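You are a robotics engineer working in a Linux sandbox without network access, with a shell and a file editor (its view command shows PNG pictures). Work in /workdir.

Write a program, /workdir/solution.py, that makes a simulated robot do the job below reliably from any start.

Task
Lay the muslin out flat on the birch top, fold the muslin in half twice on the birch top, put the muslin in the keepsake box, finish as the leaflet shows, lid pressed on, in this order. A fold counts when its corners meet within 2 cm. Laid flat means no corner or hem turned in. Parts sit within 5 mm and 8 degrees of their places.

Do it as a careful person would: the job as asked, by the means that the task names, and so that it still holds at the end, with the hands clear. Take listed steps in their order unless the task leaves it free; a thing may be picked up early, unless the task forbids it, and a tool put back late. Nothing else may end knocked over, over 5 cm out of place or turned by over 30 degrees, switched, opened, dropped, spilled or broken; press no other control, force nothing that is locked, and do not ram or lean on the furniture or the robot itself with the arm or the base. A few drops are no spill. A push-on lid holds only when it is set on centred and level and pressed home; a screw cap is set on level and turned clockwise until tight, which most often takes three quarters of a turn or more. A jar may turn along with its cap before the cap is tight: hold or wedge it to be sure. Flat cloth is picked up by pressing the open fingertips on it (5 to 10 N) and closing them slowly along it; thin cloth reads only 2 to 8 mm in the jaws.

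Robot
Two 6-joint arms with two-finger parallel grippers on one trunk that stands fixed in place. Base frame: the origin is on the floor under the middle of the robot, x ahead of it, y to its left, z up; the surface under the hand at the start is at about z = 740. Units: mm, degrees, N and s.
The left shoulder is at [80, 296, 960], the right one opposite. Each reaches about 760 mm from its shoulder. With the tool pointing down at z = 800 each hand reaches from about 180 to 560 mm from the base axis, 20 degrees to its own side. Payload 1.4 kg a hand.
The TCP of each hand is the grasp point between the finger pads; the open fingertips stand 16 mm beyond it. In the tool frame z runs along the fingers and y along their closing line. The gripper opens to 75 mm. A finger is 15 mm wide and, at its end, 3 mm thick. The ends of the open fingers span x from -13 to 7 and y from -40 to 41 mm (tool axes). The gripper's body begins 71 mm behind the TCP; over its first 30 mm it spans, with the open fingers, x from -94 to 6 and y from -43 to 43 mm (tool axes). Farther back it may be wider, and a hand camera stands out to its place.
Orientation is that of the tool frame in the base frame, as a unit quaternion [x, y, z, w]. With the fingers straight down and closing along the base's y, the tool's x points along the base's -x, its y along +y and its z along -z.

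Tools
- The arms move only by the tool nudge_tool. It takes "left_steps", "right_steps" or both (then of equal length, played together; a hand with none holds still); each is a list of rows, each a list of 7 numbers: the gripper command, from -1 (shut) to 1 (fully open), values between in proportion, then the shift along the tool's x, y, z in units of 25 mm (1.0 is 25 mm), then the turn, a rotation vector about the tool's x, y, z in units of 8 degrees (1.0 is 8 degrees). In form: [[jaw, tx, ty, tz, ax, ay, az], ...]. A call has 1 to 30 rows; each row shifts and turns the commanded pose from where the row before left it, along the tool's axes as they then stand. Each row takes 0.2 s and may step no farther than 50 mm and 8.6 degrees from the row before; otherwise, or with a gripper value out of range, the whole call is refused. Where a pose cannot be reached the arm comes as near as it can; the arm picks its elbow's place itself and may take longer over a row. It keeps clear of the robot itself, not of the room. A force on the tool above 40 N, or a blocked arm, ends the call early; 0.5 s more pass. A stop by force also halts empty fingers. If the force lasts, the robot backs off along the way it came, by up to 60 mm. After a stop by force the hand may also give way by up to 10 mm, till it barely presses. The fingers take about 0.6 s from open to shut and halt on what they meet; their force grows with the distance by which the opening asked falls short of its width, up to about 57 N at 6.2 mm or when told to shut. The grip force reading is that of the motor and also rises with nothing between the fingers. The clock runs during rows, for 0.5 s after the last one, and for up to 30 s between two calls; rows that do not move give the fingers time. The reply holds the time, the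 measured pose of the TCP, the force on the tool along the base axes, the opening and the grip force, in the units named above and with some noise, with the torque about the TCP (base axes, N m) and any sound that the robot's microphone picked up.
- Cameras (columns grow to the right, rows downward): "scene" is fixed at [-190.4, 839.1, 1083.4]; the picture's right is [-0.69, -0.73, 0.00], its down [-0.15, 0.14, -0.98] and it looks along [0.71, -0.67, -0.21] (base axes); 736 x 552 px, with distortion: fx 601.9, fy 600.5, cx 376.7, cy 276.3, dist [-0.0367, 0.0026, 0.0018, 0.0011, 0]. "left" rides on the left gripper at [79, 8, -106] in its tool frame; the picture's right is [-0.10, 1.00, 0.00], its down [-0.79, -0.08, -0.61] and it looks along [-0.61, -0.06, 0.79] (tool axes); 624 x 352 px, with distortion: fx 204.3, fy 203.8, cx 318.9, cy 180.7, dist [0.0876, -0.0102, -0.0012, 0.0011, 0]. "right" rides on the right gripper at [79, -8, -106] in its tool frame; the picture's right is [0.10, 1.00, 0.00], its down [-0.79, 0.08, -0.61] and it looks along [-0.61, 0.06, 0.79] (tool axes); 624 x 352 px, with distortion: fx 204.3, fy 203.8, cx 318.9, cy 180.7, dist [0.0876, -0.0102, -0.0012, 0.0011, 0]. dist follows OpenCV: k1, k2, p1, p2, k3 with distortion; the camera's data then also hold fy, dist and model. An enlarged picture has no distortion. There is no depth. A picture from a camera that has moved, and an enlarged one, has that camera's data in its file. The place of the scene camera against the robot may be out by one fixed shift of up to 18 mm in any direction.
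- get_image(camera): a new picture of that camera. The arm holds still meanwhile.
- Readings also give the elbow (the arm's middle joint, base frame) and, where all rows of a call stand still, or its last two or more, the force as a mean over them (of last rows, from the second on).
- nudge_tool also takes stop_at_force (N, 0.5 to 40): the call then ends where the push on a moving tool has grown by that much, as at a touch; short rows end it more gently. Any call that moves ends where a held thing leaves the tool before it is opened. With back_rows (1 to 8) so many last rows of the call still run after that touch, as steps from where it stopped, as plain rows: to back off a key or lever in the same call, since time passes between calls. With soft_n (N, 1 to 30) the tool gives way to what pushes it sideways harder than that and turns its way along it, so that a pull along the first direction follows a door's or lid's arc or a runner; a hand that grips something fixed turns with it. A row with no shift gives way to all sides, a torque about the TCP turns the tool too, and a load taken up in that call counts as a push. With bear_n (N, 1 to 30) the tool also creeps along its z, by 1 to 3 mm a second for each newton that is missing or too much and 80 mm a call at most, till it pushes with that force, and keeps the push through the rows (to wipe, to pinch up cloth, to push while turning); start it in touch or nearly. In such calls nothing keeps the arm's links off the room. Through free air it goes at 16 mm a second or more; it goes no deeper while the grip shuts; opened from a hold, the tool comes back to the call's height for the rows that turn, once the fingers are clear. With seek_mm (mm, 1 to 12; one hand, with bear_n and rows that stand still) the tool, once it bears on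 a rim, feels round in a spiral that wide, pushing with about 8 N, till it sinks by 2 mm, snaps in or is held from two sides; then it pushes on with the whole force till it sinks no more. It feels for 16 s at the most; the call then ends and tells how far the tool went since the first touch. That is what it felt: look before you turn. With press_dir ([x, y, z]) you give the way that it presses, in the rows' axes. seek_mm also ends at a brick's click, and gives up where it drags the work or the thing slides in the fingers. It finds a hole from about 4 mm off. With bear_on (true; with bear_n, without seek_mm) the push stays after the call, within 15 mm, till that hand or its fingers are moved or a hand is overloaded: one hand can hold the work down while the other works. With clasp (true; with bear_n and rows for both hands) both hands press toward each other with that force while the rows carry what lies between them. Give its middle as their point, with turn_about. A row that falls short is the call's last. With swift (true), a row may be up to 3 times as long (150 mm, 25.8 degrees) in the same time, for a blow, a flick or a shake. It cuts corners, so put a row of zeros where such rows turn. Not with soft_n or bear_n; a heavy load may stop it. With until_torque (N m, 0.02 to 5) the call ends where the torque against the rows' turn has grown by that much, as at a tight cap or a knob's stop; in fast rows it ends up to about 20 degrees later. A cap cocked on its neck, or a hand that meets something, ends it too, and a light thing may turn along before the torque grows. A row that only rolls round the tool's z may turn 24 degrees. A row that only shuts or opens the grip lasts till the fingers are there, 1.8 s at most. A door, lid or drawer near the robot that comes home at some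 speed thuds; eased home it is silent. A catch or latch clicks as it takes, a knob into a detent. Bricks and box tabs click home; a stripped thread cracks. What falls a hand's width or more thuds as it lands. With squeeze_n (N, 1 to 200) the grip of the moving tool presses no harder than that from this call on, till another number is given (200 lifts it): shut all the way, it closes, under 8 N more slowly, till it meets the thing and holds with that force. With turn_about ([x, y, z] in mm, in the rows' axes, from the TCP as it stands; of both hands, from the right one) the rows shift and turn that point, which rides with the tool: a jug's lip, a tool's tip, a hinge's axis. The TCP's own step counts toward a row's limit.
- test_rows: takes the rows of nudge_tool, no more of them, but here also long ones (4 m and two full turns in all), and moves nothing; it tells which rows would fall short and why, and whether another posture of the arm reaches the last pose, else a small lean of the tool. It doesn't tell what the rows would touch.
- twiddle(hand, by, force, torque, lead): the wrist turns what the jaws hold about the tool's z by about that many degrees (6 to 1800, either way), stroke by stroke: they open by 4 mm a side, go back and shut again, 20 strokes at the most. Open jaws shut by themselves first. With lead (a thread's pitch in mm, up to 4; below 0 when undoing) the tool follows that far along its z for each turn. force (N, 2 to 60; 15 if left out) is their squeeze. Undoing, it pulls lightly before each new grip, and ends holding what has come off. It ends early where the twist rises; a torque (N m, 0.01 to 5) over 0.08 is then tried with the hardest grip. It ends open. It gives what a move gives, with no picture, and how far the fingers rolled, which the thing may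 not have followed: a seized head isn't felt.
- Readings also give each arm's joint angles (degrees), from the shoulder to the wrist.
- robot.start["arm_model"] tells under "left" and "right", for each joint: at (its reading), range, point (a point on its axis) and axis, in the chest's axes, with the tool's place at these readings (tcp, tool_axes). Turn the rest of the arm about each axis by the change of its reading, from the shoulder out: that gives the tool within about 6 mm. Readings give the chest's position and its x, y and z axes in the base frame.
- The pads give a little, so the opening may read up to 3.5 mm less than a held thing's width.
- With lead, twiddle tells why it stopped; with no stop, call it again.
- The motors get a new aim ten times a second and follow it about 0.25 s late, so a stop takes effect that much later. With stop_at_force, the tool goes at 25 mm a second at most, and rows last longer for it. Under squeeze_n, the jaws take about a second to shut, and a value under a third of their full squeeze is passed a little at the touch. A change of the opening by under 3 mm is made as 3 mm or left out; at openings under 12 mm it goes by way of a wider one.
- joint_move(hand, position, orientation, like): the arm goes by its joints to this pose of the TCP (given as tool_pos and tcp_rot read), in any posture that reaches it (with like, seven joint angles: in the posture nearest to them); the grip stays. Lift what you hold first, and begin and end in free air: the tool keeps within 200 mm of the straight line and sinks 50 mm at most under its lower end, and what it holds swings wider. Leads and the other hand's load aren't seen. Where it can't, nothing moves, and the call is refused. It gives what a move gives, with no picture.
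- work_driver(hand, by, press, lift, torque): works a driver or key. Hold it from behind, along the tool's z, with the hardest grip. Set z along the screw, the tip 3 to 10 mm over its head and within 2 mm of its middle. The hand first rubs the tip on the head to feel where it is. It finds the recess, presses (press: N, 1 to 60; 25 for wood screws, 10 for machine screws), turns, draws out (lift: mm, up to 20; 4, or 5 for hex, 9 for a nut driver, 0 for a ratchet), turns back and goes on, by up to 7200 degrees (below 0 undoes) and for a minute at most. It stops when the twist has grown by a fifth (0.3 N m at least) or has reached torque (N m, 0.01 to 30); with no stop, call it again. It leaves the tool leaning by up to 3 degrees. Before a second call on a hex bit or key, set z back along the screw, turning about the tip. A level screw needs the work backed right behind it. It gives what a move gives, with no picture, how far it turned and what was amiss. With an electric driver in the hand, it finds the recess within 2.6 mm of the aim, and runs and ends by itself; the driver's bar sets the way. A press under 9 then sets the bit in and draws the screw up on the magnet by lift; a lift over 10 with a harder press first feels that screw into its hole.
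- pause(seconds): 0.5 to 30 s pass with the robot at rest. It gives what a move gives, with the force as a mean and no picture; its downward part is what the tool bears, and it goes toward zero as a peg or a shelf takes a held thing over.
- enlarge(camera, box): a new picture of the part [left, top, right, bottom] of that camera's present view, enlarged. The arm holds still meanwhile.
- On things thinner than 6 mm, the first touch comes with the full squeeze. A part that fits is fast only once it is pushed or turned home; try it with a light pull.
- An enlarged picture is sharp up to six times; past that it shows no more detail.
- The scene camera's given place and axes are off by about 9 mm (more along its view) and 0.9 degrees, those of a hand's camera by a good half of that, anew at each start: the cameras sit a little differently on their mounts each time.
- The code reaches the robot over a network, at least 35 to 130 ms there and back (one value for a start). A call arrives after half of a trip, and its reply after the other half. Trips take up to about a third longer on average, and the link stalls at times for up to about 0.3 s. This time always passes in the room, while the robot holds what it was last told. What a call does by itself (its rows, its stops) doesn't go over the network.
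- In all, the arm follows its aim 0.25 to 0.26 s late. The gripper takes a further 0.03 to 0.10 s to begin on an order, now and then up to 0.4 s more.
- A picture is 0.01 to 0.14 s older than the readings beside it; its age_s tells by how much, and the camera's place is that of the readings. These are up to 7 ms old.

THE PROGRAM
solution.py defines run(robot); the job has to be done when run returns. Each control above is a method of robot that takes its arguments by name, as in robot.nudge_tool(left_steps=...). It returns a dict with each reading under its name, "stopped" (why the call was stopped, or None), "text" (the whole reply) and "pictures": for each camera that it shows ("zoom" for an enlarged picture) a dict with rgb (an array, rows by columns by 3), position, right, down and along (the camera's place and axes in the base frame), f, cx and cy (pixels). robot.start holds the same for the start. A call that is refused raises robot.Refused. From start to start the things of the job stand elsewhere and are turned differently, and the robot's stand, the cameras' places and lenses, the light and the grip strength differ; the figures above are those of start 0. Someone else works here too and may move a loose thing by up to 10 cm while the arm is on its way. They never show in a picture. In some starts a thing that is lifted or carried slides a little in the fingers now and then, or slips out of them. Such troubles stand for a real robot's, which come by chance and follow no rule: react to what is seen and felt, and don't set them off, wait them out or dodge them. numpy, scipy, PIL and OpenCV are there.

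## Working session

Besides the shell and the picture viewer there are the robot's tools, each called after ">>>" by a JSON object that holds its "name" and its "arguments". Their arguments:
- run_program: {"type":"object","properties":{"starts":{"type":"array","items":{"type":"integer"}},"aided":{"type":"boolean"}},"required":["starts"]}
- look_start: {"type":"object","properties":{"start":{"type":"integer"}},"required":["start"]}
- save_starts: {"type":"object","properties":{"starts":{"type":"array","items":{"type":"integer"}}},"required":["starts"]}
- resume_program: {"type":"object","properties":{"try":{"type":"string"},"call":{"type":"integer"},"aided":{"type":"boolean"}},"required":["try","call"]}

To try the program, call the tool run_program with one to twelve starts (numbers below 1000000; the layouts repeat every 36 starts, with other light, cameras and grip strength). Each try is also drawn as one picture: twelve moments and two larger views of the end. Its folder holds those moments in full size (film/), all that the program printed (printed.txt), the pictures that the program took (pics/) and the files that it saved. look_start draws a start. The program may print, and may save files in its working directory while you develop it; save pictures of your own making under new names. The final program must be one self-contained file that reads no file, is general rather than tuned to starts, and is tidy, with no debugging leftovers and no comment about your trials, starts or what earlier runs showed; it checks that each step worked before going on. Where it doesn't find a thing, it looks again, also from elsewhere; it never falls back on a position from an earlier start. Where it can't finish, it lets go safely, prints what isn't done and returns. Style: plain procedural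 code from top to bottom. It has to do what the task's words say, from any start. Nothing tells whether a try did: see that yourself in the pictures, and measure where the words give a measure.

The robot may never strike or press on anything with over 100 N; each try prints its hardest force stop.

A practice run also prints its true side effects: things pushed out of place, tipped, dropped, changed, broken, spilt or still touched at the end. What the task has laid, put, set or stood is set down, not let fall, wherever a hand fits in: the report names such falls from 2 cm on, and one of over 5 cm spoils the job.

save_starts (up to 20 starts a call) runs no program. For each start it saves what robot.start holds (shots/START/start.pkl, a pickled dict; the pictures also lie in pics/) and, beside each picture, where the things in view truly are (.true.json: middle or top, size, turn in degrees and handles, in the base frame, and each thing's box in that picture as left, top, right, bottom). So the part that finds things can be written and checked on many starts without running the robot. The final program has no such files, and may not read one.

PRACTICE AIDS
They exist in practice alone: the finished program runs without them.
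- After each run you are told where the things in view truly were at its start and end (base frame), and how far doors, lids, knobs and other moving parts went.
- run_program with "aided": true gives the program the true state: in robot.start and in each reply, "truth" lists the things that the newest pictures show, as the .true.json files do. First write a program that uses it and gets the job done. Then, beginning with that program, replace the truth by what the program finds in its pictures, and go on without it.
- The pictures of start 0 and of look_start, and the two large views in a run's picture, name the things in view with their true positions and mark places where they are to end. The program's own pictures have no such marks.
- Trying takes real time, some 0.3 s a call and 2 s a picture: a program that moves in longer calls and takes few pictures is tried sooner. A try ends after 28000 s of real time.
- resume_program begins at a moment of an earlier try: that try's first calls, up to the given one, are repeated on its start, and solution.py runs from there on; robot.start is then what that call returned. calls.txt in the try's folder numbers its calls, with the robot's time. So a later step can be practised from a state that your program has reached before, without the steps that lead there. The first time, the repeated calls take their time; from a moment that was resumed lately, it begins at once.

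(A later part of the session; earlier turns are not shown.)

View /workdir/dev/a.png

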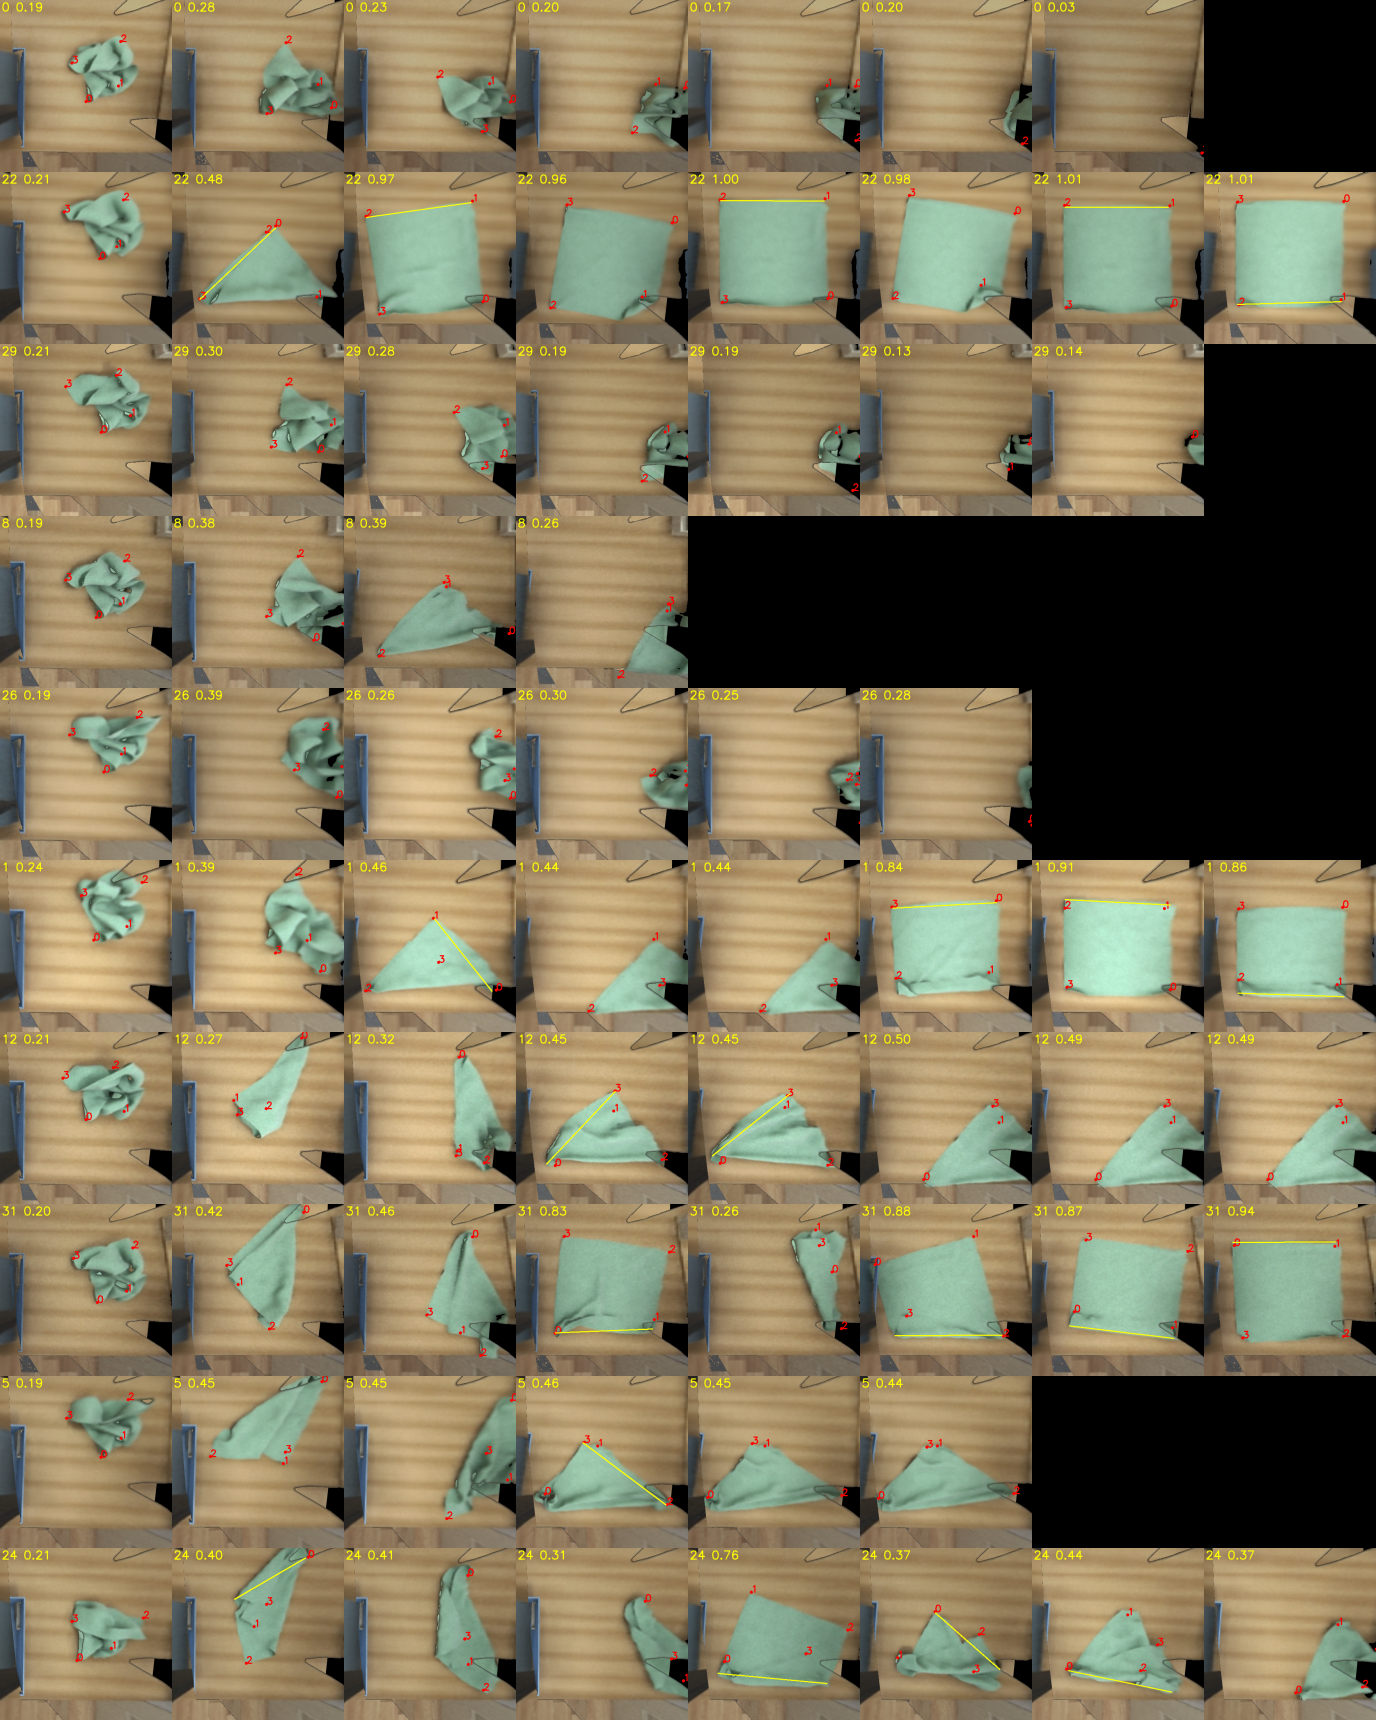

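```bash
cd /workdir; ls; ls dev src runs
```

```text
__pycache__
dev
pics
runs
shots
solution.py
src
start0
dev:
a.png
b.png
b.sh
ba.py
ba0.pkl
ba2.py
ba22.pkl
ba26.pkl
ba29.pkl
c1.py
cals.py
dbg.py
design.py
e1.py
e10.py
e2.py
e3.py
e4.py
e5.py
e6.py
e7.py
e8.py
e9.py
fit0.pkl
fit0.py
fit22.pkl
fit26.pkl
fit29.pkl
kin.py
lib0.py
lib1.py
m_left.png
m_right.png
m_scene.png
mk.sh
mkcal.py
mont.py
off.py
sol.py
t1.py
t2.py
t3.py
t4.py
t5.py
t6.py
t7.py
t8.py
t9.py
tab.py
v.py
vlook.py
x0.py
x1.py
zooms26.pkl

runs:
002_start1
004_start17
004_start19
004_start31
004_start8
005_start0
006_start0
006_start22
006_start26
006_start29
007_start0
007_start29
008_start0
008_start22
008_start29
009_start0
009_start22
009_start26
009_start29
010_start0
010_start12
010_start15
010_start17
010_start22
010_start24
010_start26
010_start31
010_start33
010_start34
010_start5
010_start8
011_start0
011_start1
011_start12
011_start22
011_start26
011_start29
011_start31
011_start8
012_start0
012_start1
012_start12
012_start22
012_start26
012_start29
012_start31
012_start8
013_start0
013_start1
013_start12
013_start15
013_start22
013_start24
013_start26
013_start29
013_start31
013_start33
013_start5
013_start8
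014_start33
015_start2
016_start0
016_start1
016_start12
016_start15
016_start22
016_start24
016_start26
016_start29
016_start31
016_start33
016_start5
016_start8

src:
p1_arm.py
p2_see.py
```

```bash
cd /workdir; cat src/p1_arm.py
```

```text
"""Lay out and fold the muslin, pack the keepsake box as the leaflet shows, and press its lid on.

Lengths are in mm and angles in degrees, in the base frame. A pose is (position, rotation matrix).
"""
import cv2
import numpy as np
from scipy.ndimage import map_coordinates
from scipy.spatial.transform import Rotation

HANDS = ('left', 'right')
SIDE = {'left': 1, 'right': -1}
X, Y, Z = np.eye(3)
TABLE = 740.
FINGERTIP = 16.
JOINT_RANGE = np.array([[-140, 140], [-88, 118], [16, 175], [-88, 88], [-88, 88], [-118, 118.]])
HAND_HULL = np.array([[79, 0, -106], [-94, -43, -71], [-94, 43, -71], [6, -43, -71], [6, 43, -71.]])
TRUNK_FRONT, TRUNK_TOP = 190., 895.

STATE = {}                                          # the robot and its newest readings
AIM = {}                                            # each hand's commanded pose, as the motors read
JAW = {}                                            # each hand's commanded opening
ERROR = {hand: np.zeros(15) for hand in HANDS}      # joint offsets, camera shift and turn, shoulder shift
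THINGS = {}                                         # the pose in which each thing was last seen


# ---------------------------------------------------------------- geometry

def turn(vector):
    return cv2.Rodrigues(np.radians(np.asarray(vector, float)))[0]


def turn_vector(rotation):
    return Rotation.from_matrix(rotation).as_rotvec(degrees=True)


def unit(vector):
    return vector / np.linalg.norm(vector)


def distance(a, b):
    return np.linalg.norm(np.asarray(a)[..., :2] - np.asarray(b)[..., :2], axis=-1)


def bearing(vector):
    return np.degrees(np.arctan2(vector[1], vector[0]))


def heading(yaw):
    return turn(yaw * Z)[:, 0]


def wrap(angle, period=360):
    return (angle + period / 2) % period - period / 2


def at_height(point, z):
    return np.array([point[0], point[1], z], float)


def placed(points, pose):
    return np.asarray(points) @ pose[1].T + pose[0]


def downward(yaw=0., pitch=0., roll=0.):
    """A tool that points down, faces along yaw, and has its fingertips swung forward by pitch."""
    return turn(yaw * Z) @ turn(-pitch * Y) @ turn(roll * X) @ np.diag([-1., 1., -1.])


# ---------------------------------------------------------------- kinematics

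def shoulder(hand):
    return np.array([60., 300. * SIDE[hand], 960.])


def azimuth(hand, point):
    return bearing(np.asarray(point)[:2] - shoulder(hand)[:2])


def tool_pose(hand, q):
    rotation = turn(q[0] * Z)
    position = shoulder(hand) + rotation @ [20, 0, 0]
    for angle, link in zip(q[1:4], ([0, 0, 264.2], [-59.8, 0, 245], [0, 0, 73.8])):
        rotation = rotation @ turn(angle * Y)
        position = position + rotation @ link
    rotation = rotation @ turn(q[4] * X) @ turn(q[5] * Z)
    return position + rotation @ [44.1, 0, 166.6], rotation


def joints(hand, pose):
    """The joint angles for a pose; beyond the arm's length, those of the stretched arm."""
    position, rotation = pose
    wrist = position - rotation @ [44.1, 0, 166.6] - shoulder(hand)
    swing = bearing(wrist)
    local = turn(-swing * Z) @ rotation
    side = np.degrees(np.arcsin(-local[1, 2]))
    pitch = np.degrees(np.arctan2(local[0, 2], local[2, 2])) % 360
    roll = bearing((turn(-side * X) @ turn(-pitch * Y) @ local)[:, 0])
    out = np.hypot(*wrist[:2]) - 20 - 73.8 * np.sin(np.radians(pitch))
    up = wrist[2] - 73.8 * np.cos(np.radians(pitch))
    bend = np.arccos(np.clip((out ** 2 + up ** 2 - 264.2 ** 2 - 252.2 ** 2) / (2 * 264.2 * 252.2), -1, 1))
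    upper = np.degrees(np.arctan2(out, up) - np.arctan2(252.2 * np.sin(bend), 264.2 + 252.2 * np.cos(bend)))
    elbow = np.degrees(bend) + 13.72
    return np.array([swing, upper, elbow, pitch - upper - elbow, side, roll])


def slack(q, error):
    """How far the joints truly stand from their readings: fixed offsets and the elbow's sag."""
    return error[:6] + [0, 0, .55 * np.sin(np.radians(q[1] + q[2] - 14)), 0, 0, 0]


def true_pose(hand, q, error=None):
    error = ERROR[hand] if error is None else error
    position, rotation = tool_pose(hand, q + slack(q, error))
    return position + error[12:], rotation


def read_joints(hand, pose):
    q = joints(hand, (pose[0] - ERROR[hand][12:], pose[1]))
    return q - slack(q, ERROR[hand])


def reachable(hand, pose, margin=3.):
    q, hull = read_joints(hand, pose), placed(HAND_HULL, pose)
    return bool(np.all(q > JOINT_RANGE[:, 0] + margin) and np.all(q < JOINT_RANGE[:, 1] - margin) and q[2] > 35
                and np.all((hull[:, 0] > TRUNK_FRONT + margin) | (hull[:, 2] > TRUNK_TOP)))


def leaning(hand, position, rotation):
    """That pose, leant outward as little as the arm needs to reach it."""
    axis = heading(azimuth(hand, position) - 90)
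    for lean in range(0, 70, 2):
        pose = np.asarray(position, float), turn(lean * axis) @ rotation
        if reachable(hand, pose):
            return pose
    raise RuntimeError(f'the {hand} hand cannot reach {np.round(position)}')


def pitched(hand, ends, yaw, least=0):
    """The pose with the fingers' ends at that point, closing level, and pitched as little as the arm needs."""
    for pitch in range(least, 50, 2):
        rotation = downward(yaw, pitch)
        pose = ends - rotation @ [0, 0, FINGERTIP], rotation
        if reachable(hand, pose, 5) and reachable(hand, (pose[0] + 25 * Z, rotation), 2):
            return pose
    return None


def raised(hand, pose, height):
    return leaning(hand, pose[0] + height * Z, pose[1])


# ---------------------------------------------------------------- motion

def reading(hand):
    reply = STATE['reply']
    return np.array(reply[hand + '_tool_pos'], float), Rotation.from_quat(reply[hand + '_tcp_rot']).as_matrix()


def where(hand):
    return true_pose(hand, joints(hand, reading(hand)))


def aimed(hand):
    return true_pose(hand, joints(hand, AIM[hand]))


def opening(hand):
    return STATE['reply'][hand + '_gripper_width']


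def step_count(a, b, step, spin=None):
    angle = np.linalg.norm(turn_vector(a[1].T @ b[1]))
    return max(1, int(np.ceil(max(np.linalg.norm(b[0] - a[0]) / step, angle / (spin or min(7.5, step / 4 + 2))))))


def between(a, b, part):
    return a[0] + (b[0] - a[0]) * part, a[1] @ turn(turn_vector(a[1].T @ b[1]) * part)


def route(hand, a, b, step=40., count=None):
    """Poses along the straight line from a to b; by way of the joints where that is out of reach."""
    count = count or step_count(a, b, step)
    path = [between(a, b, (i + 1) / count) for i in range(count)]
    if all(reachable(hand, pose, .5) for pose in path[:-1]):
        return path
    first, last = read_joints(hand, a), read_joints(hand, b)
    while True:
        path = [true_pose(hand, first + (last - first) * (i + 1) / count) for i in range(count)]
        if all(step_count(u, v, step) == 1 for u, v in zip([a] + path, path)):
            return path
        count += 1


def rows_for(paths, jaw):
    """The rows that take the hands along their paths; long steps are split, and AIM and JAW follow."""
    rows = {hand: [] for hand in paths}
    JAW.update({} if jaw is None else dict.fromkeys(paths, float(jaw)))
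    for i in range(max(len(path) for path in paths.values())):
        legs = {hand: (AIM[hand], tool_pose(hand, read_joints(hand, path[min(i, len(path) - 1)])))
                for hand, path in paths.items()}
        count = max(step_count(*leg, 48, 8.3) for leg in legs.values())
        for hand, leg in legs.items():
            for part in np.arange(1, count + 1) / count:
                (position, rotation), AIM[hand] = AIM[hand], between(*leg, part)
                step = np.r_[rotation.T @ (AIM[hand][0] - position) / 25, turn_vector(rotation.T @ AIM[hand][1]) / 8]
                rows[hand].append([JAW[hand] / 37.5 - 1] + np.round(step, 6).tolist())
    return rows


def play(paths, jaw=None, rest=0, **options):
    """Runs the hands along paths of true poses. False if they were stopped on the way."""
    rows = rows_for({hand: path + path[-1:] * rest for hand, path in paths.items()}, jaw)
    for first in range(0, max(map(len, rows.values())), 30):
        steps = {hand + '_steps': rows[hand][first:first + 30] for hand in paths}
        reply = STATE['reply'] = STATE['robot'].nudge_tool(**steps, **options)
        if reply['stopped'] or 'as far as' in reply['text']:
            for hand in paths:
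                AIM[hand] = reading(hand)
                if not reply['stopped']:
                    renew_aim(hand)
            return False
    return True


def renew_aim(hand):
    """Gives the robot the hand's aim outright, after rows that it could not follow to their end."""
    try:
        STATE['reply'] = STATE['robot'].joint_move(hand=hand, position=AIM[hand][0].tolist(),
                                                   orientation=Rotation.from_matrix(AIM[hand][1]).as_quat().tolist())
    except STATE['robot'].Refused:
        pass


def move(hand, *poses, step=40., jaw=None, rest=0, **options):
    path = [aimed(hand)]
    for pose in poses:
        path += route(hand, path[-1], pose, step)
    return play({hand: path[1:]}, jaw, rest, **options)


def shift(hand, offset, **options):
    position, rotation = aimed(hand)
    return move(hand, leaning(hand, position + offset, rotation), **options)


def move_both(poses, step=40., jaw=None, rest=0, count=None, **options):
    count = count or max(step_count(aimed(hand), pose, step) for hand, pose in poses.items())
    paths = {hand: route(hand, aimed(hand), pose, step, count) for hand, pose in poses.items()}
    return play(paths, jaw, rest, **options)


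def corrected(hand, pose, gain=.85):
    """The hand's aim, moved on by what the hand still lacks of that pose."""
    (position, rotation), aim = where(hand), aimed(hand)
    return aim[0] + gain * (pose[0] - position), turn(gain * turn_vector(pose[1] @ rotation.T)) @ aim[1]


def home_in(poses, tolerance=2.5, rounds=3):
    for _ in range(rounds):
        off = {hand: pose for hand, pose in poses.items() if np.linalg.norm(pose[0] - where(hand)[0]) > tolerance}
        if not off:
            return
        move_both({hand: corrected(hand, pose) for hand, pose in off.items()}, step=15)


def grip(hands, *widths, **options):
    """Sets the fingers to these openings in turn, with the arms at rest."""
    rows = [[width / 37.5 - 1, 0, 0, 0, 0, 0, 0] for width in widths]
    STATE['reply'] = STATE['robot'].nudge_tool(**{hand + '_steps': rows for hand in hands}, **options)
    JAW.update(dict.fromkeys(hands, float(widths[-1])))


def steady(*hands):
    """A dying wiggle of all joints, which works off their friction so that the hands come to their aims."""
    swings = np.outer([1, 1, -.9, -.9, .7, .7, -.5, -.5, .3, .3, -.15, 0], [.7, 1, -1, 1, 1, 1])
    play({hand: [true_pose(hand, joints(hand, AIM[hand]) + swing) for swing in swings] for hand in hands})


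def rest_pose(hand):
    return np.array([280., 300. * SIDE[hand], 980.]), downward()


def park(hand, **options):
    move(hand, leaning(hand, *rest_pose(hand)), **options)
```

```bash
cd /workdir; cat src/p2_see.py; cat dev/mk.sh; cat dev/dbg.py; cat dev/x1.py
```

```text
# ---------------------------------------------------------------- pictures

BALANCE = {}                                        # colour gains that give the wood one hue in both cameras
MOUNT = {}                                          # each camera's given pose in its tool's axes


def balance_colours(hand, rgb):
    pixels = cv2.blur(rgb.astype(np.float32), (3, 3)).reshape(-1, 3) + 4
    red, blue = np.log(pixels[:, 0] / pixels[:, 1]), np.log(pixels[:, 2] / pixels[:, 1])
    warm = (pixels[:, 0] > 70) & (red > .1) & (blue < -.2)
    warm &= blue < np.median(blue[warm])
    gains = np.exp([.17 - np.median(red[warm]), 0, -.33 - np.median(blue[warm])])
    BALANCE[hand] = (gains / np.median(pixels[warm, 1])).astype(np.float32)


def as_view(hand, shot):
    position, rotation = reading(hand)
    axes = np.array([shot['right'], shot['down'], shot['along']]).T
    return {'hand': hand, 'rgb': shot['rgb'] * BALANCE[hand], 'joints': joints(hand, reading(hand)),
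            'mount': (rotation.T @ (shot['position'] - position), rotation.T @ axes),
            'focal': np.array([shot['f'], shot.get('fy', shot['f'])]), 'centre': np.array([shot['cx'], shot['cy']]),
            'dist': np.array(shot.get('dist', np.zeros(5)), float)}


def picture(hand):
    return as_view(hand, STATE['robot'].get_image(camera=hand)['pictures'][hand])


def camera(view, error=None, play_in_joints=0):
    error = ERROR[view['hand']] if error is None else error
    position, rotation = true_pose(view['hand'], view['joints'] + play_in_joints, error)
    return position + rotation @ (view['mount'][0] + error[6:9]), rotation @ view['mount'][1] @ turn(error[9:12])


def project(view, points, eye=None):
    """Where points show in the picture; far outside it for those that the lens does not take in."""
    position, rotation = eye or camera(view)
    local = (points - position) @ rotation
    u, v = np.moveaxis(local[..., :2] / np.maximum(local[..., 2:], 1e-3), -1, 0)
    k1, k2, p1, p2, k3 = view['dist']
    r = np.minimum(u * u + v * v, 6)
    gain = 1 + r * (k1 + r * (k2 + r * k3))
    bent = [u * gain + 2 * p1 * u * v + p2 * (r + 2 * u * u), v * gain + p1 * (r + 2 * v * v) + 2 * p2 * u * v]
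    return np.stack(bent, -1) * view['focal'] + view['centre']


def sample(image, pixels, outside=0.):
    return map_coordinates(image, [pixels[..., 1], pixels[..., 0]], order=1, cval=outside, output=float)


def colour(view, name):
    """A map of the picture that is positive where it shows that colour."""
    if name not in view:
        r, g, b = np.moveaxis(cv2.GaussianBlur(view['rgb'], (0, 0), .7) + .03, -1, 0)
        red, blue = np.log(r / g), np.log(b / g)
        view[name] = {
            'dark': lambda: .36 - np.maximum(np.maximum(r, g), b),
            'blue': lambda: np.minimum(blue - red - .12, blue + .02),
            'green': lambda: np.minimum(-red - .04, .04 - blue),
            'red': lambda: red - blue / 2 - .62,
            'wood': lambda: np.minimum(np.minimum(red - .03, .4 - red), -blue - .14),
            'white': lambda: .16 - np.hypot(red - .01, blue + .02),
        }[name]()
        if name != 'dark':
            view[name] = np.minimum(view[name], .1 - colour(view, 'dark'))
    return view[name]


def ground(middle, size, z, step):
    """A level grid of points about middle; its rows go along x and its columns along y."""
    spans = [middle[i] + np.arange(-size[i] / 2, size[i] / 2 + step / 2, step) for i in range(2)]
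    xs, ys = np.meshgrid(*spans, indexing='ij')
    return np.dstack([xs, ys, np.full_like(xs, z)])


# ---------------------------------------------------------------- fitting shapes to outlines

def cuboid(size, bottom=0., spacing=6.):
    """Points on a cuboid's edges, each with the edge's direction and the normals of its two faces."""
    low, high = np.array([[-size[0] / 2, -size[1] / 2, bottom], [size[0] / 2, size[1] / 2, bottom + size[2]]])
    axes, edges = np.eye(3), []
    for along, a, b in ((0, 1, 2), (1, 0, 2), (2, 0, 1)):
        for sign_a, sign_b in ((-1, -1), (-1, 1), (1, -1), (1, 1)):
            corner = np.where(axes[a] * sign_a + axes[b] * sign_b > 0, high, low)
            for run in np.arange(spacing / 2, size[along] - 1, spacing):
                edges.append([corner + axes[along] * run, axes[along], axes[a] * sign_a, axes[b] * sign_b])
    return np.array(edges)


BOX_SIZE, LID_SIZE = (208., 208., 70.), (216., 216., 20.)
BOX_EDGES, LID_EDGES = cuboid(BOX_SIZE), cuboid(LID_SIZE)


def outline(view, edges, pose, eye):
    """Those edge points that bound the shape in this view: the points, their pixels and outward normals."""
    points = placed(edges[:, 0], pose)
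    along, face_a, face_b = (edges[:, i] @ pose[1].T for i in (1, 2, 3))
    pixels = project(view, points, eye)
    keep = np.sum((eye[0] - points) * face_a, 1) * np.sum((eye[0] - points) * face_b, 1) < 0
    keep &= np.all((pixels > 4) & (pixels < np.array(view['rgb'].shape[1::-1]) - 5), 1)
    points, pixels = points[keep], pixels[keep]
    normals = (project(view, points + along[keep], eye) - pixels)[:, ::-1] * [1, -1]
    outward = project(view, points + (face_a + face_b)[keep], eye) - pixels
    normals *= (np.sign(np.sum(normals * outward, 1)) / np.linalg.norm(normals, axis=1))[:, None]
    return edges[keep, 0], pixels, normals


def borders(view, expected, inner, outer, weights, reach):
    """Moves each outline point along its normal to where the inner colour meets an outer one."""
    points, pixels, normals = expected
    offsets = np.arange(-reach - 2.5, reach + 2.6, .5)
    line = pixels[:, None] + offsets[:, None] * normals[:, None]
    level = sample(view['rgb'] @ np.float32(weights), line)
    fall = level[:, 3:-7] - level[:, 7:-3]
    beyond = np.max([sample(colour(view, name), line) for name in outer], 0)
    valid = (sample(colour(view, inner), line)[:, :-10] > 0) & (beyond[:, 10:] > 0) & (fall > .05)
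    offsets, rows = offsets[5:-5], np.arange(len(points))[:, None]
    best = np.argmax(fall * valid * (1 - .4 * abs(offsets) / reach), 1)[:, None]
    near = np.clip(best + np.arange(-2, 3), 0, len(offsets) - 1)
    share = np.maximum(fall[rows, near] - fall[rows, best] / 2, 1e-9)
    found = pixels + normals * (np.sum(offsets[near] * share, 1) / share.sum(1))[:, None]
    keep = valid[rows, best].ravel()
    return points[keep], found[keep], normals[keep]


def blue_borders(view, edges, pose, eye, reach):
    return borders(view, outline(view, edges, pose, eye), 'blue', ('wood', 'white'), (-1, 0, 1), reach)


def gaps(view, seen, pose, eye):
    points, pixels, normals = seen
    return np.sum((project(view, placed(points, pose), eye) - pixels) * normals, 1)


def improve(misfit, x, scale):
    """One least-squares step. misfit gives gaps, of which the wide ones count less, and doubts in units of one."""
    gap, doubt = misfit(x)
    errors = np.r_[gap, doubt]
    slopes = np.array([np.concatenate(misfit(x + nudge)) - errors for nudge in np.eye(len(x)) * 1e-3]) / 1e-3
    weights = np.r_[.3 / (scale ** 2 + gap ** 2), np.ones(len(doubt))]
    return x - np.linalg.solve((slopes * weights) @ slopes.T, slopes @ (weights * errors))


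def nudged(pose, change):
    return pose[0] + change[:3], turn(change[3:6]) @ pose[1]


# ---------------------------------------------------------------- calibration

CALIBRATION_POSES = {                               # x, y, z, yaw, pitch, roll
    'left': [(290, 340, 990, -60, 30, 0), (290, 200, 1020, -80, -10, 20), (310, 280, 890, -80, 0, 30),
             (310, 120, 890, -60, 10, 30), (290, -30, 960, 20, -15, -10), (300, 70, 890, 40, -10, -30),
             (310, 340, 920, 70, -20, -30)],
    'right': [(290, -170, 890, -60, -20, 20), (300, 10, 890, -30, 0, -10), (320, 0, 950, 0, 10, 0),
              (380, -10, 960, 30, 10, 10), (300, -90, 900, 70, 30, -20), (260, -270, 970, 80, 20, 0),
              (290, -300, 900, 30, 20, 20)]}
FINGER_ENDS = np.array([[5.3, -39.8, FINGERTIP], [5.3, 39.8, FINGERTIP]])


def square_matches(view, grid, step):
    """For each yaw and place on the grid, how well a blue square of the lid's size fits the view there."""
    pixels = project(view, grid)
    evidence = np.float32(sample(colour(view, 'blue'), pixels) > 0) - (sample(colour(view, 'wood'), pixels) > 0)
    local = ground((0, 0), (360, 360), 0, step)
    matches = []
    for yaw in range(0, 90, 5):
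        size = np.max(abs(local @ turn(yaw * Z)), -1)
        pattern = np.float32(size < 108) - 1.5 * np.float32((size > 112) & (size < 135))
        matches.append(cv2.filter2D(evidence, -1, pattern / np.sum(size < 108), borderType=cv2.BORDER_CONSTANT))
    return np.array(matches)


def rough_squares(views):
    """Rough poses of the two blue squares on the table: the box, which stands to the left, and the lid."""
    grid = ground((380, 0), (560, 1160), TABLE + 40, 8.)
    matches = np.array([square_matches(view, grid, 8.) for view in views])
    total, poses = np.maximum(matches.max(1), 0).sum(0), []
    for _ in range(2):
        middle = grid.reshape(-1, 3)[total.argmax()]
        yaw = 5. * np.maximum(matches[:, :, distance(grid, middle) < 50].max(2), 0).sum(0).argmax()
        poses.append((at_height(middle, TABLE), turn(wrap(yaw, 90) * Z)))
        total[distance(grid, middle) < 210] = 0
    return sorted(poses, key=lambda pose: -pose[0][1])


def finger_ends(views):
    """The pixels of the open fingers' ends, which stand still while the background changes."""
    zoom = 4
    level = np.percentile([view['rgb'][..., 0] for view in views], 70, axis=0).astype(np.float32)
    level = cv2.resize(level, None, fx=zoom, fy=zoom, interpolation=cv2.INTER_CUBIC)
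    ends = []
    for guess in project(views[0], FINGER_ENDS, views[0]['mount']):
        left, top = ((guess - 30) * zoom).astype(int)
        window = level[top:top + 60 * zoom, left:left + 60 * zoom]
        dark = np.uint8(window < (np.percentile(window, 3) + np.percentile(window, 65)) / 2)
        _, labels, stats, _ = cv2.connectedComponentsWithStats(dark)
        rows, columns = np.nonzero(labels == 1 + stats[1:, 4].argmax())
        ends.append([columns[rows <= rows.min() + zoom].mean() + left, rows.min() + top])
    return (np.array(ends) + .5) / zoom - .5


def fit_arms(views):
    """Finds both arms' errors, and the poses of box and lid, that explain all views. Gives the worst view's gap."""
    rough = rough_squares(views)
    own = {hand: [view for view in views if view['hand'] == hand] for hand in HANDS}
    ends = {hand: finger_ends(own[hand]) for hand in HANDS}
    arm = [.7, .7, 1, 2.5, 2.5, 2.5, 6, 6, 6, .4, .4, .4, 15, 6, 4]
    backlash = [.2, .08, .08, .15, .15, .15] * len(views)
    spread = np.r_[arm, arm, [50, 50, .7, .01, .01, 15], [50, 50, 6, 2, 2, 15], backlash]
    x = np.zeros(len(spread))

    def unpack(x):
        errors = {'left': x[:15], 'right': x[15:30]}
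        eyes = [camera(view, errors[view['hand']], play) for view, play in zip(views, x[42:].reshape(-1, 6))]
        return errors, [nudged(rough[0], x[30:36]), nudged(rough[1], x[36:42])], eyes

    def arm_doubts(hand, error):
        """The fingers' ends show where they are, and the readings are right within millimetres at rest."""
        view, q = own[hand][0], joints(hand, rest_pose(hand))
        eye = view['mount'][0] + error[6:9], view['mount'][1] @ turn(error[9:12])
        return np.r_[(project(view, FINGER_ENDS, eye) - ends[hand]).ravel() / .6,
                     (true_pose(hand, q, error)[0] - tool_pose(hand, q)[0]) / 4]

    def view_gaps(x):
        _, poses, eyes = unpack(x)
        return [np.concatenate([gaps(view, part, pose, eye) for part, pose in zip(both, poses)])
                for view, both, eye in zip(views, seen, eyes)]

    def misfit(x):
        return np.concatenate(view_gaps(x)), np.r_[x / spread, arm_doubts('left', x[:15]), arm_doubts('right', x[15:30])]

    for reach in (40, 30, 22, 15, 9, 5, 3, 3):
        _, poses, eyes = unpack(x)
        seen = [[blue_borders(view, edges, pose, eye, reach) for edges, pose in zip((BOX_EDGES, LID_EDGES), poses)]
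                for view, eye in zip(views, eyes)]
        x = improve(misfit, x, reach / 5)
    errors, (THINGS['box'], THINGS['lid']), _ = unpack(x)
    ERROR.update(errors)
    return max(np.median(abs(gap)) if len(gap) > 15 else np.inf for gap in view_gaps(x))


def calibrate():
    for _ in range(3):
        views = []
        for hand in HANDS:
            ERROR[hand] = np.zeros(15)
            park(hand, jaw=75)
        for hand in HANDS:
            for pose in CALIBRATION_POSES[hand]:
                move(hand, (np.array(pose[:3], float), downward(*pose[3:])), rest=2)
                views.append(picture(hand))
            park(hand)
        if fit_arms(views) < .5:
            return
    raise RuntimeError('the box and its lid were not found')


def begin(robot):
    STATE.update(robot=robot, reply=robot.start)
    for hand in HANDS:
        AIM[hand], JAW[hand] = reading(hand), 75.
        balance_colours(hand, robot.start['pictures'][hand]['rgb'])
        MOUNT[hand] = as_view(hand, robot.start['pictures'][hand])['mount']
cd /workdir; cat src/p[1-8]*.py > dev/sol.py; F=""; for n in "$@"; do F="$F dev/$n.py"; done; cat dev/sol.py dev/dbg.py dev/x0.py $F > solution.py; python3 -m py_compile solution.py; date


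# ================= development layer
import pickle, time, traceback
np.set_printoptions(precision=1, suppress=True, linewidth=220)
DBG = {'views': [], 'calls': 0, 'truth': {}, 'marks': {}}
def say(*a):
    if 'out' not in DBG: DBG['out'] = open('out.txt', 'w')
    print(f"[{DBG['calls']} t{STATE['reply']['time_s']:.0f}]", *a, file=DBG['out'], flush=True)
def callers(): return [f.name for f in traceback.extract_stack() if f.name not in ('<module>', 'run', 'main', 'call', 'callers', 'as_view', 'picture', '<listcomp>', 'play')][-5:]
class Proxy:
    def __init__(self, robot): self.robot = robot; self.start = robot.start; self.Refused = robot.Refused; self.note(robot.start)
    def note(self, r):
        if 'truth' in r: DBG['truth'].update({t['name']: t for t in r['truth']})
    def __getattr__(self, name):
        def call(**k):
            try: r = getattr(self.robot, name)(**k)
            except self.Refused as e: say('  REFUSED', name, str(e)[:200], callers()); raise
            DBG['calls'] += 1; self.note(r)
            if name in ('nudge_tool', 'joint_move', 'pause'):
                odd = [l[:230] for l in r['text'].split('\n') if not l.startswith(('left_', 'right_', 'chest', 'time_s', 'truth', 'head', 'stops so far')) and 'joints allow' not in l]
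                if odd: say('  !!', name, odd, callers(), *[(h, joints(h, AIM[h]), np.array(r[h + '_joint angles'])) for h in HANDS if h + '_steps' in k])
            return r
        return call
_as_view = as_view
def as_view(hand, shot):
    v = _as_view(hand, shot)
    DBG['views'].append(dict({k: w for k, w in v.items() if k != 'rgb'}, png=cv2.imencode('.png', shot['rgb'])[1], gain=BALANCE[hand], call=DBG['calls'],
        tag=callers(), truth=dict(DBG['truth']), things=dict(THINGS), jaw=JAW.get(hand), t=STATE['reply']['time_s']))
    return v
def muslin(tag=''):
    m = DBG['truth'].get('muslin', {})
    say(tag, 'muslin', ' '.join(f'({c[0]:.0f},{c[1]:.0f},{c[2] - 740:.0f})' for c in m.get('own_corners', [])), m.get('lies_open'), m.get('top_z'), {k: v for k, v in m.items() if 'fold' in k})
    return np.array(m.get('own_corners'))
def state(hand, tag=''):
    r = STATE['reply']; say(' ', tag, hand, where(hand)[0], 'aim', aimed(hand)[0], 'F', r.get(hand + '_mean force', r[hand + '_wrist_force']), 'w', opening(hand), r[hand + '_grip_force'])
def mark(name):
    DBG['marks'][name] = pickle.dumps(dict(call=DBG['calls'], AIM=AIM, JAW=JAW, ERROR=ERROR, THINGS=THINGS, BALANCE=BALANCE, MOUNT=MOUNT, STATE={k: v for k, v in STATE.items() if k not in ('robot', 'reply')})); say('MARK', name)
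def restore(robot, blob):
    d = pickle.loads(blob); STATE.update(robot=robot, reply=robot.start)
    for k in ('AIM', 'JAW', 'ERROR', 'THINGS', 'BALANCE', 'MOUNT', 'STATE'): globals()[k].update(d[k])
def run(robot):
    t = time.time()
    try: main(Proxy(robot))
    except Exception: say(traceback.format_exc()); print('EXC', traceback.format_exc().split('\n')[-2])
    finally:
        say('end; real', round(time.time() - t))
        pickle.dump(dict(views=DBG['views'], error=ERROR, things=THINGS, mount=MOUNT, marks=DBG['marks'], state={k: v for k, v in STATE.items() if k not in ('robot', 'reply')}, extra=DBG.get('extra')), open('log.pkl', 'wb'))
def start_no(robot):
    return STARTS[round(float(robot.start['pictures']['scene']['position'][0]), 1)]
def T(name): return np.array(DBG['truth'][name]['centre'])
def slide_box(to):
    pos, rot = THINGS['box']; yaw = wrap(bearing(rot[:, 0]), 90)
    pose = pitched('left', placed([-10, -102, 52], THINGS['box']), yaw)
    move('left', raised('left', pose, 45), jaw=30); home_in({'left': raised('left', pose, 45)}, 4)
    move('left', pose, step=20); grip(['left'], 0); state('left', 'box held')
    goal = (pose[0] + at_height(to - pos, 0), pose[1]); move('left', corrected('left', goal, 1), step=15); home_in({'left': goal})
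    THINGS['box'] = pos + at_height(where('left')[0] - pose[0], 0), rot
    grip(['left'], 30); shift('left', 50 * Z); say('box', THINGS['box'][0], T('keepsake box'))
def lid_aside():
    box = THINGS['box'][0]; pos, rot = THINGS['lid']; yaw = wrap(bearing(rot[:, 0]), 90)
    x = max(box[0] - 65, 235); y = box[1] - 560
    for n in ('toy brick', 'tooth tin'):
        if T(n)[0] < x + 108 + 38: y = max(y, T(n)[1] + 108 + 40)
    pose = pitched('right', placed([0, 0, 25], THINGS['lid']), 10 + yaw / 2)
    move('right', raised('right', pose, 45), jaw=55); home_in({'right': raised('right', pose, 45)}, 3)
    move('right', pose, step=20); home_in({'right': pose}); grip(['right'], 0); state('right', 'lid held')
    goal = np.array([x, y, pose[0][2]]), turn(-yaw * Z) @ pose[1]
    move('right', raised('right', pose, 40), raised('right', goal, 40), step=25); home_in({'right': raised('right', goal, 40)}, 4)
    shift('right', -48 * Z, step=15); state('right', 'lid down'); grip(['right'], 55); shift('right', 60 * Z); say('lid', goal[0], T('keepsake lid'), DBG['truth']['keepsake lid']['yaw'])
def prepare(robot):
    begin(robot); calibrate(); STATE['home'] = THINGS['box']; b = THINGS['box'][0]
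    STATE['mid'] = b[1] - 228; STATE['near'] = max(b[0] - 90, 245)
    lid_aside(); park('right'); slide_box(b + 55 * Y); park('left')
```

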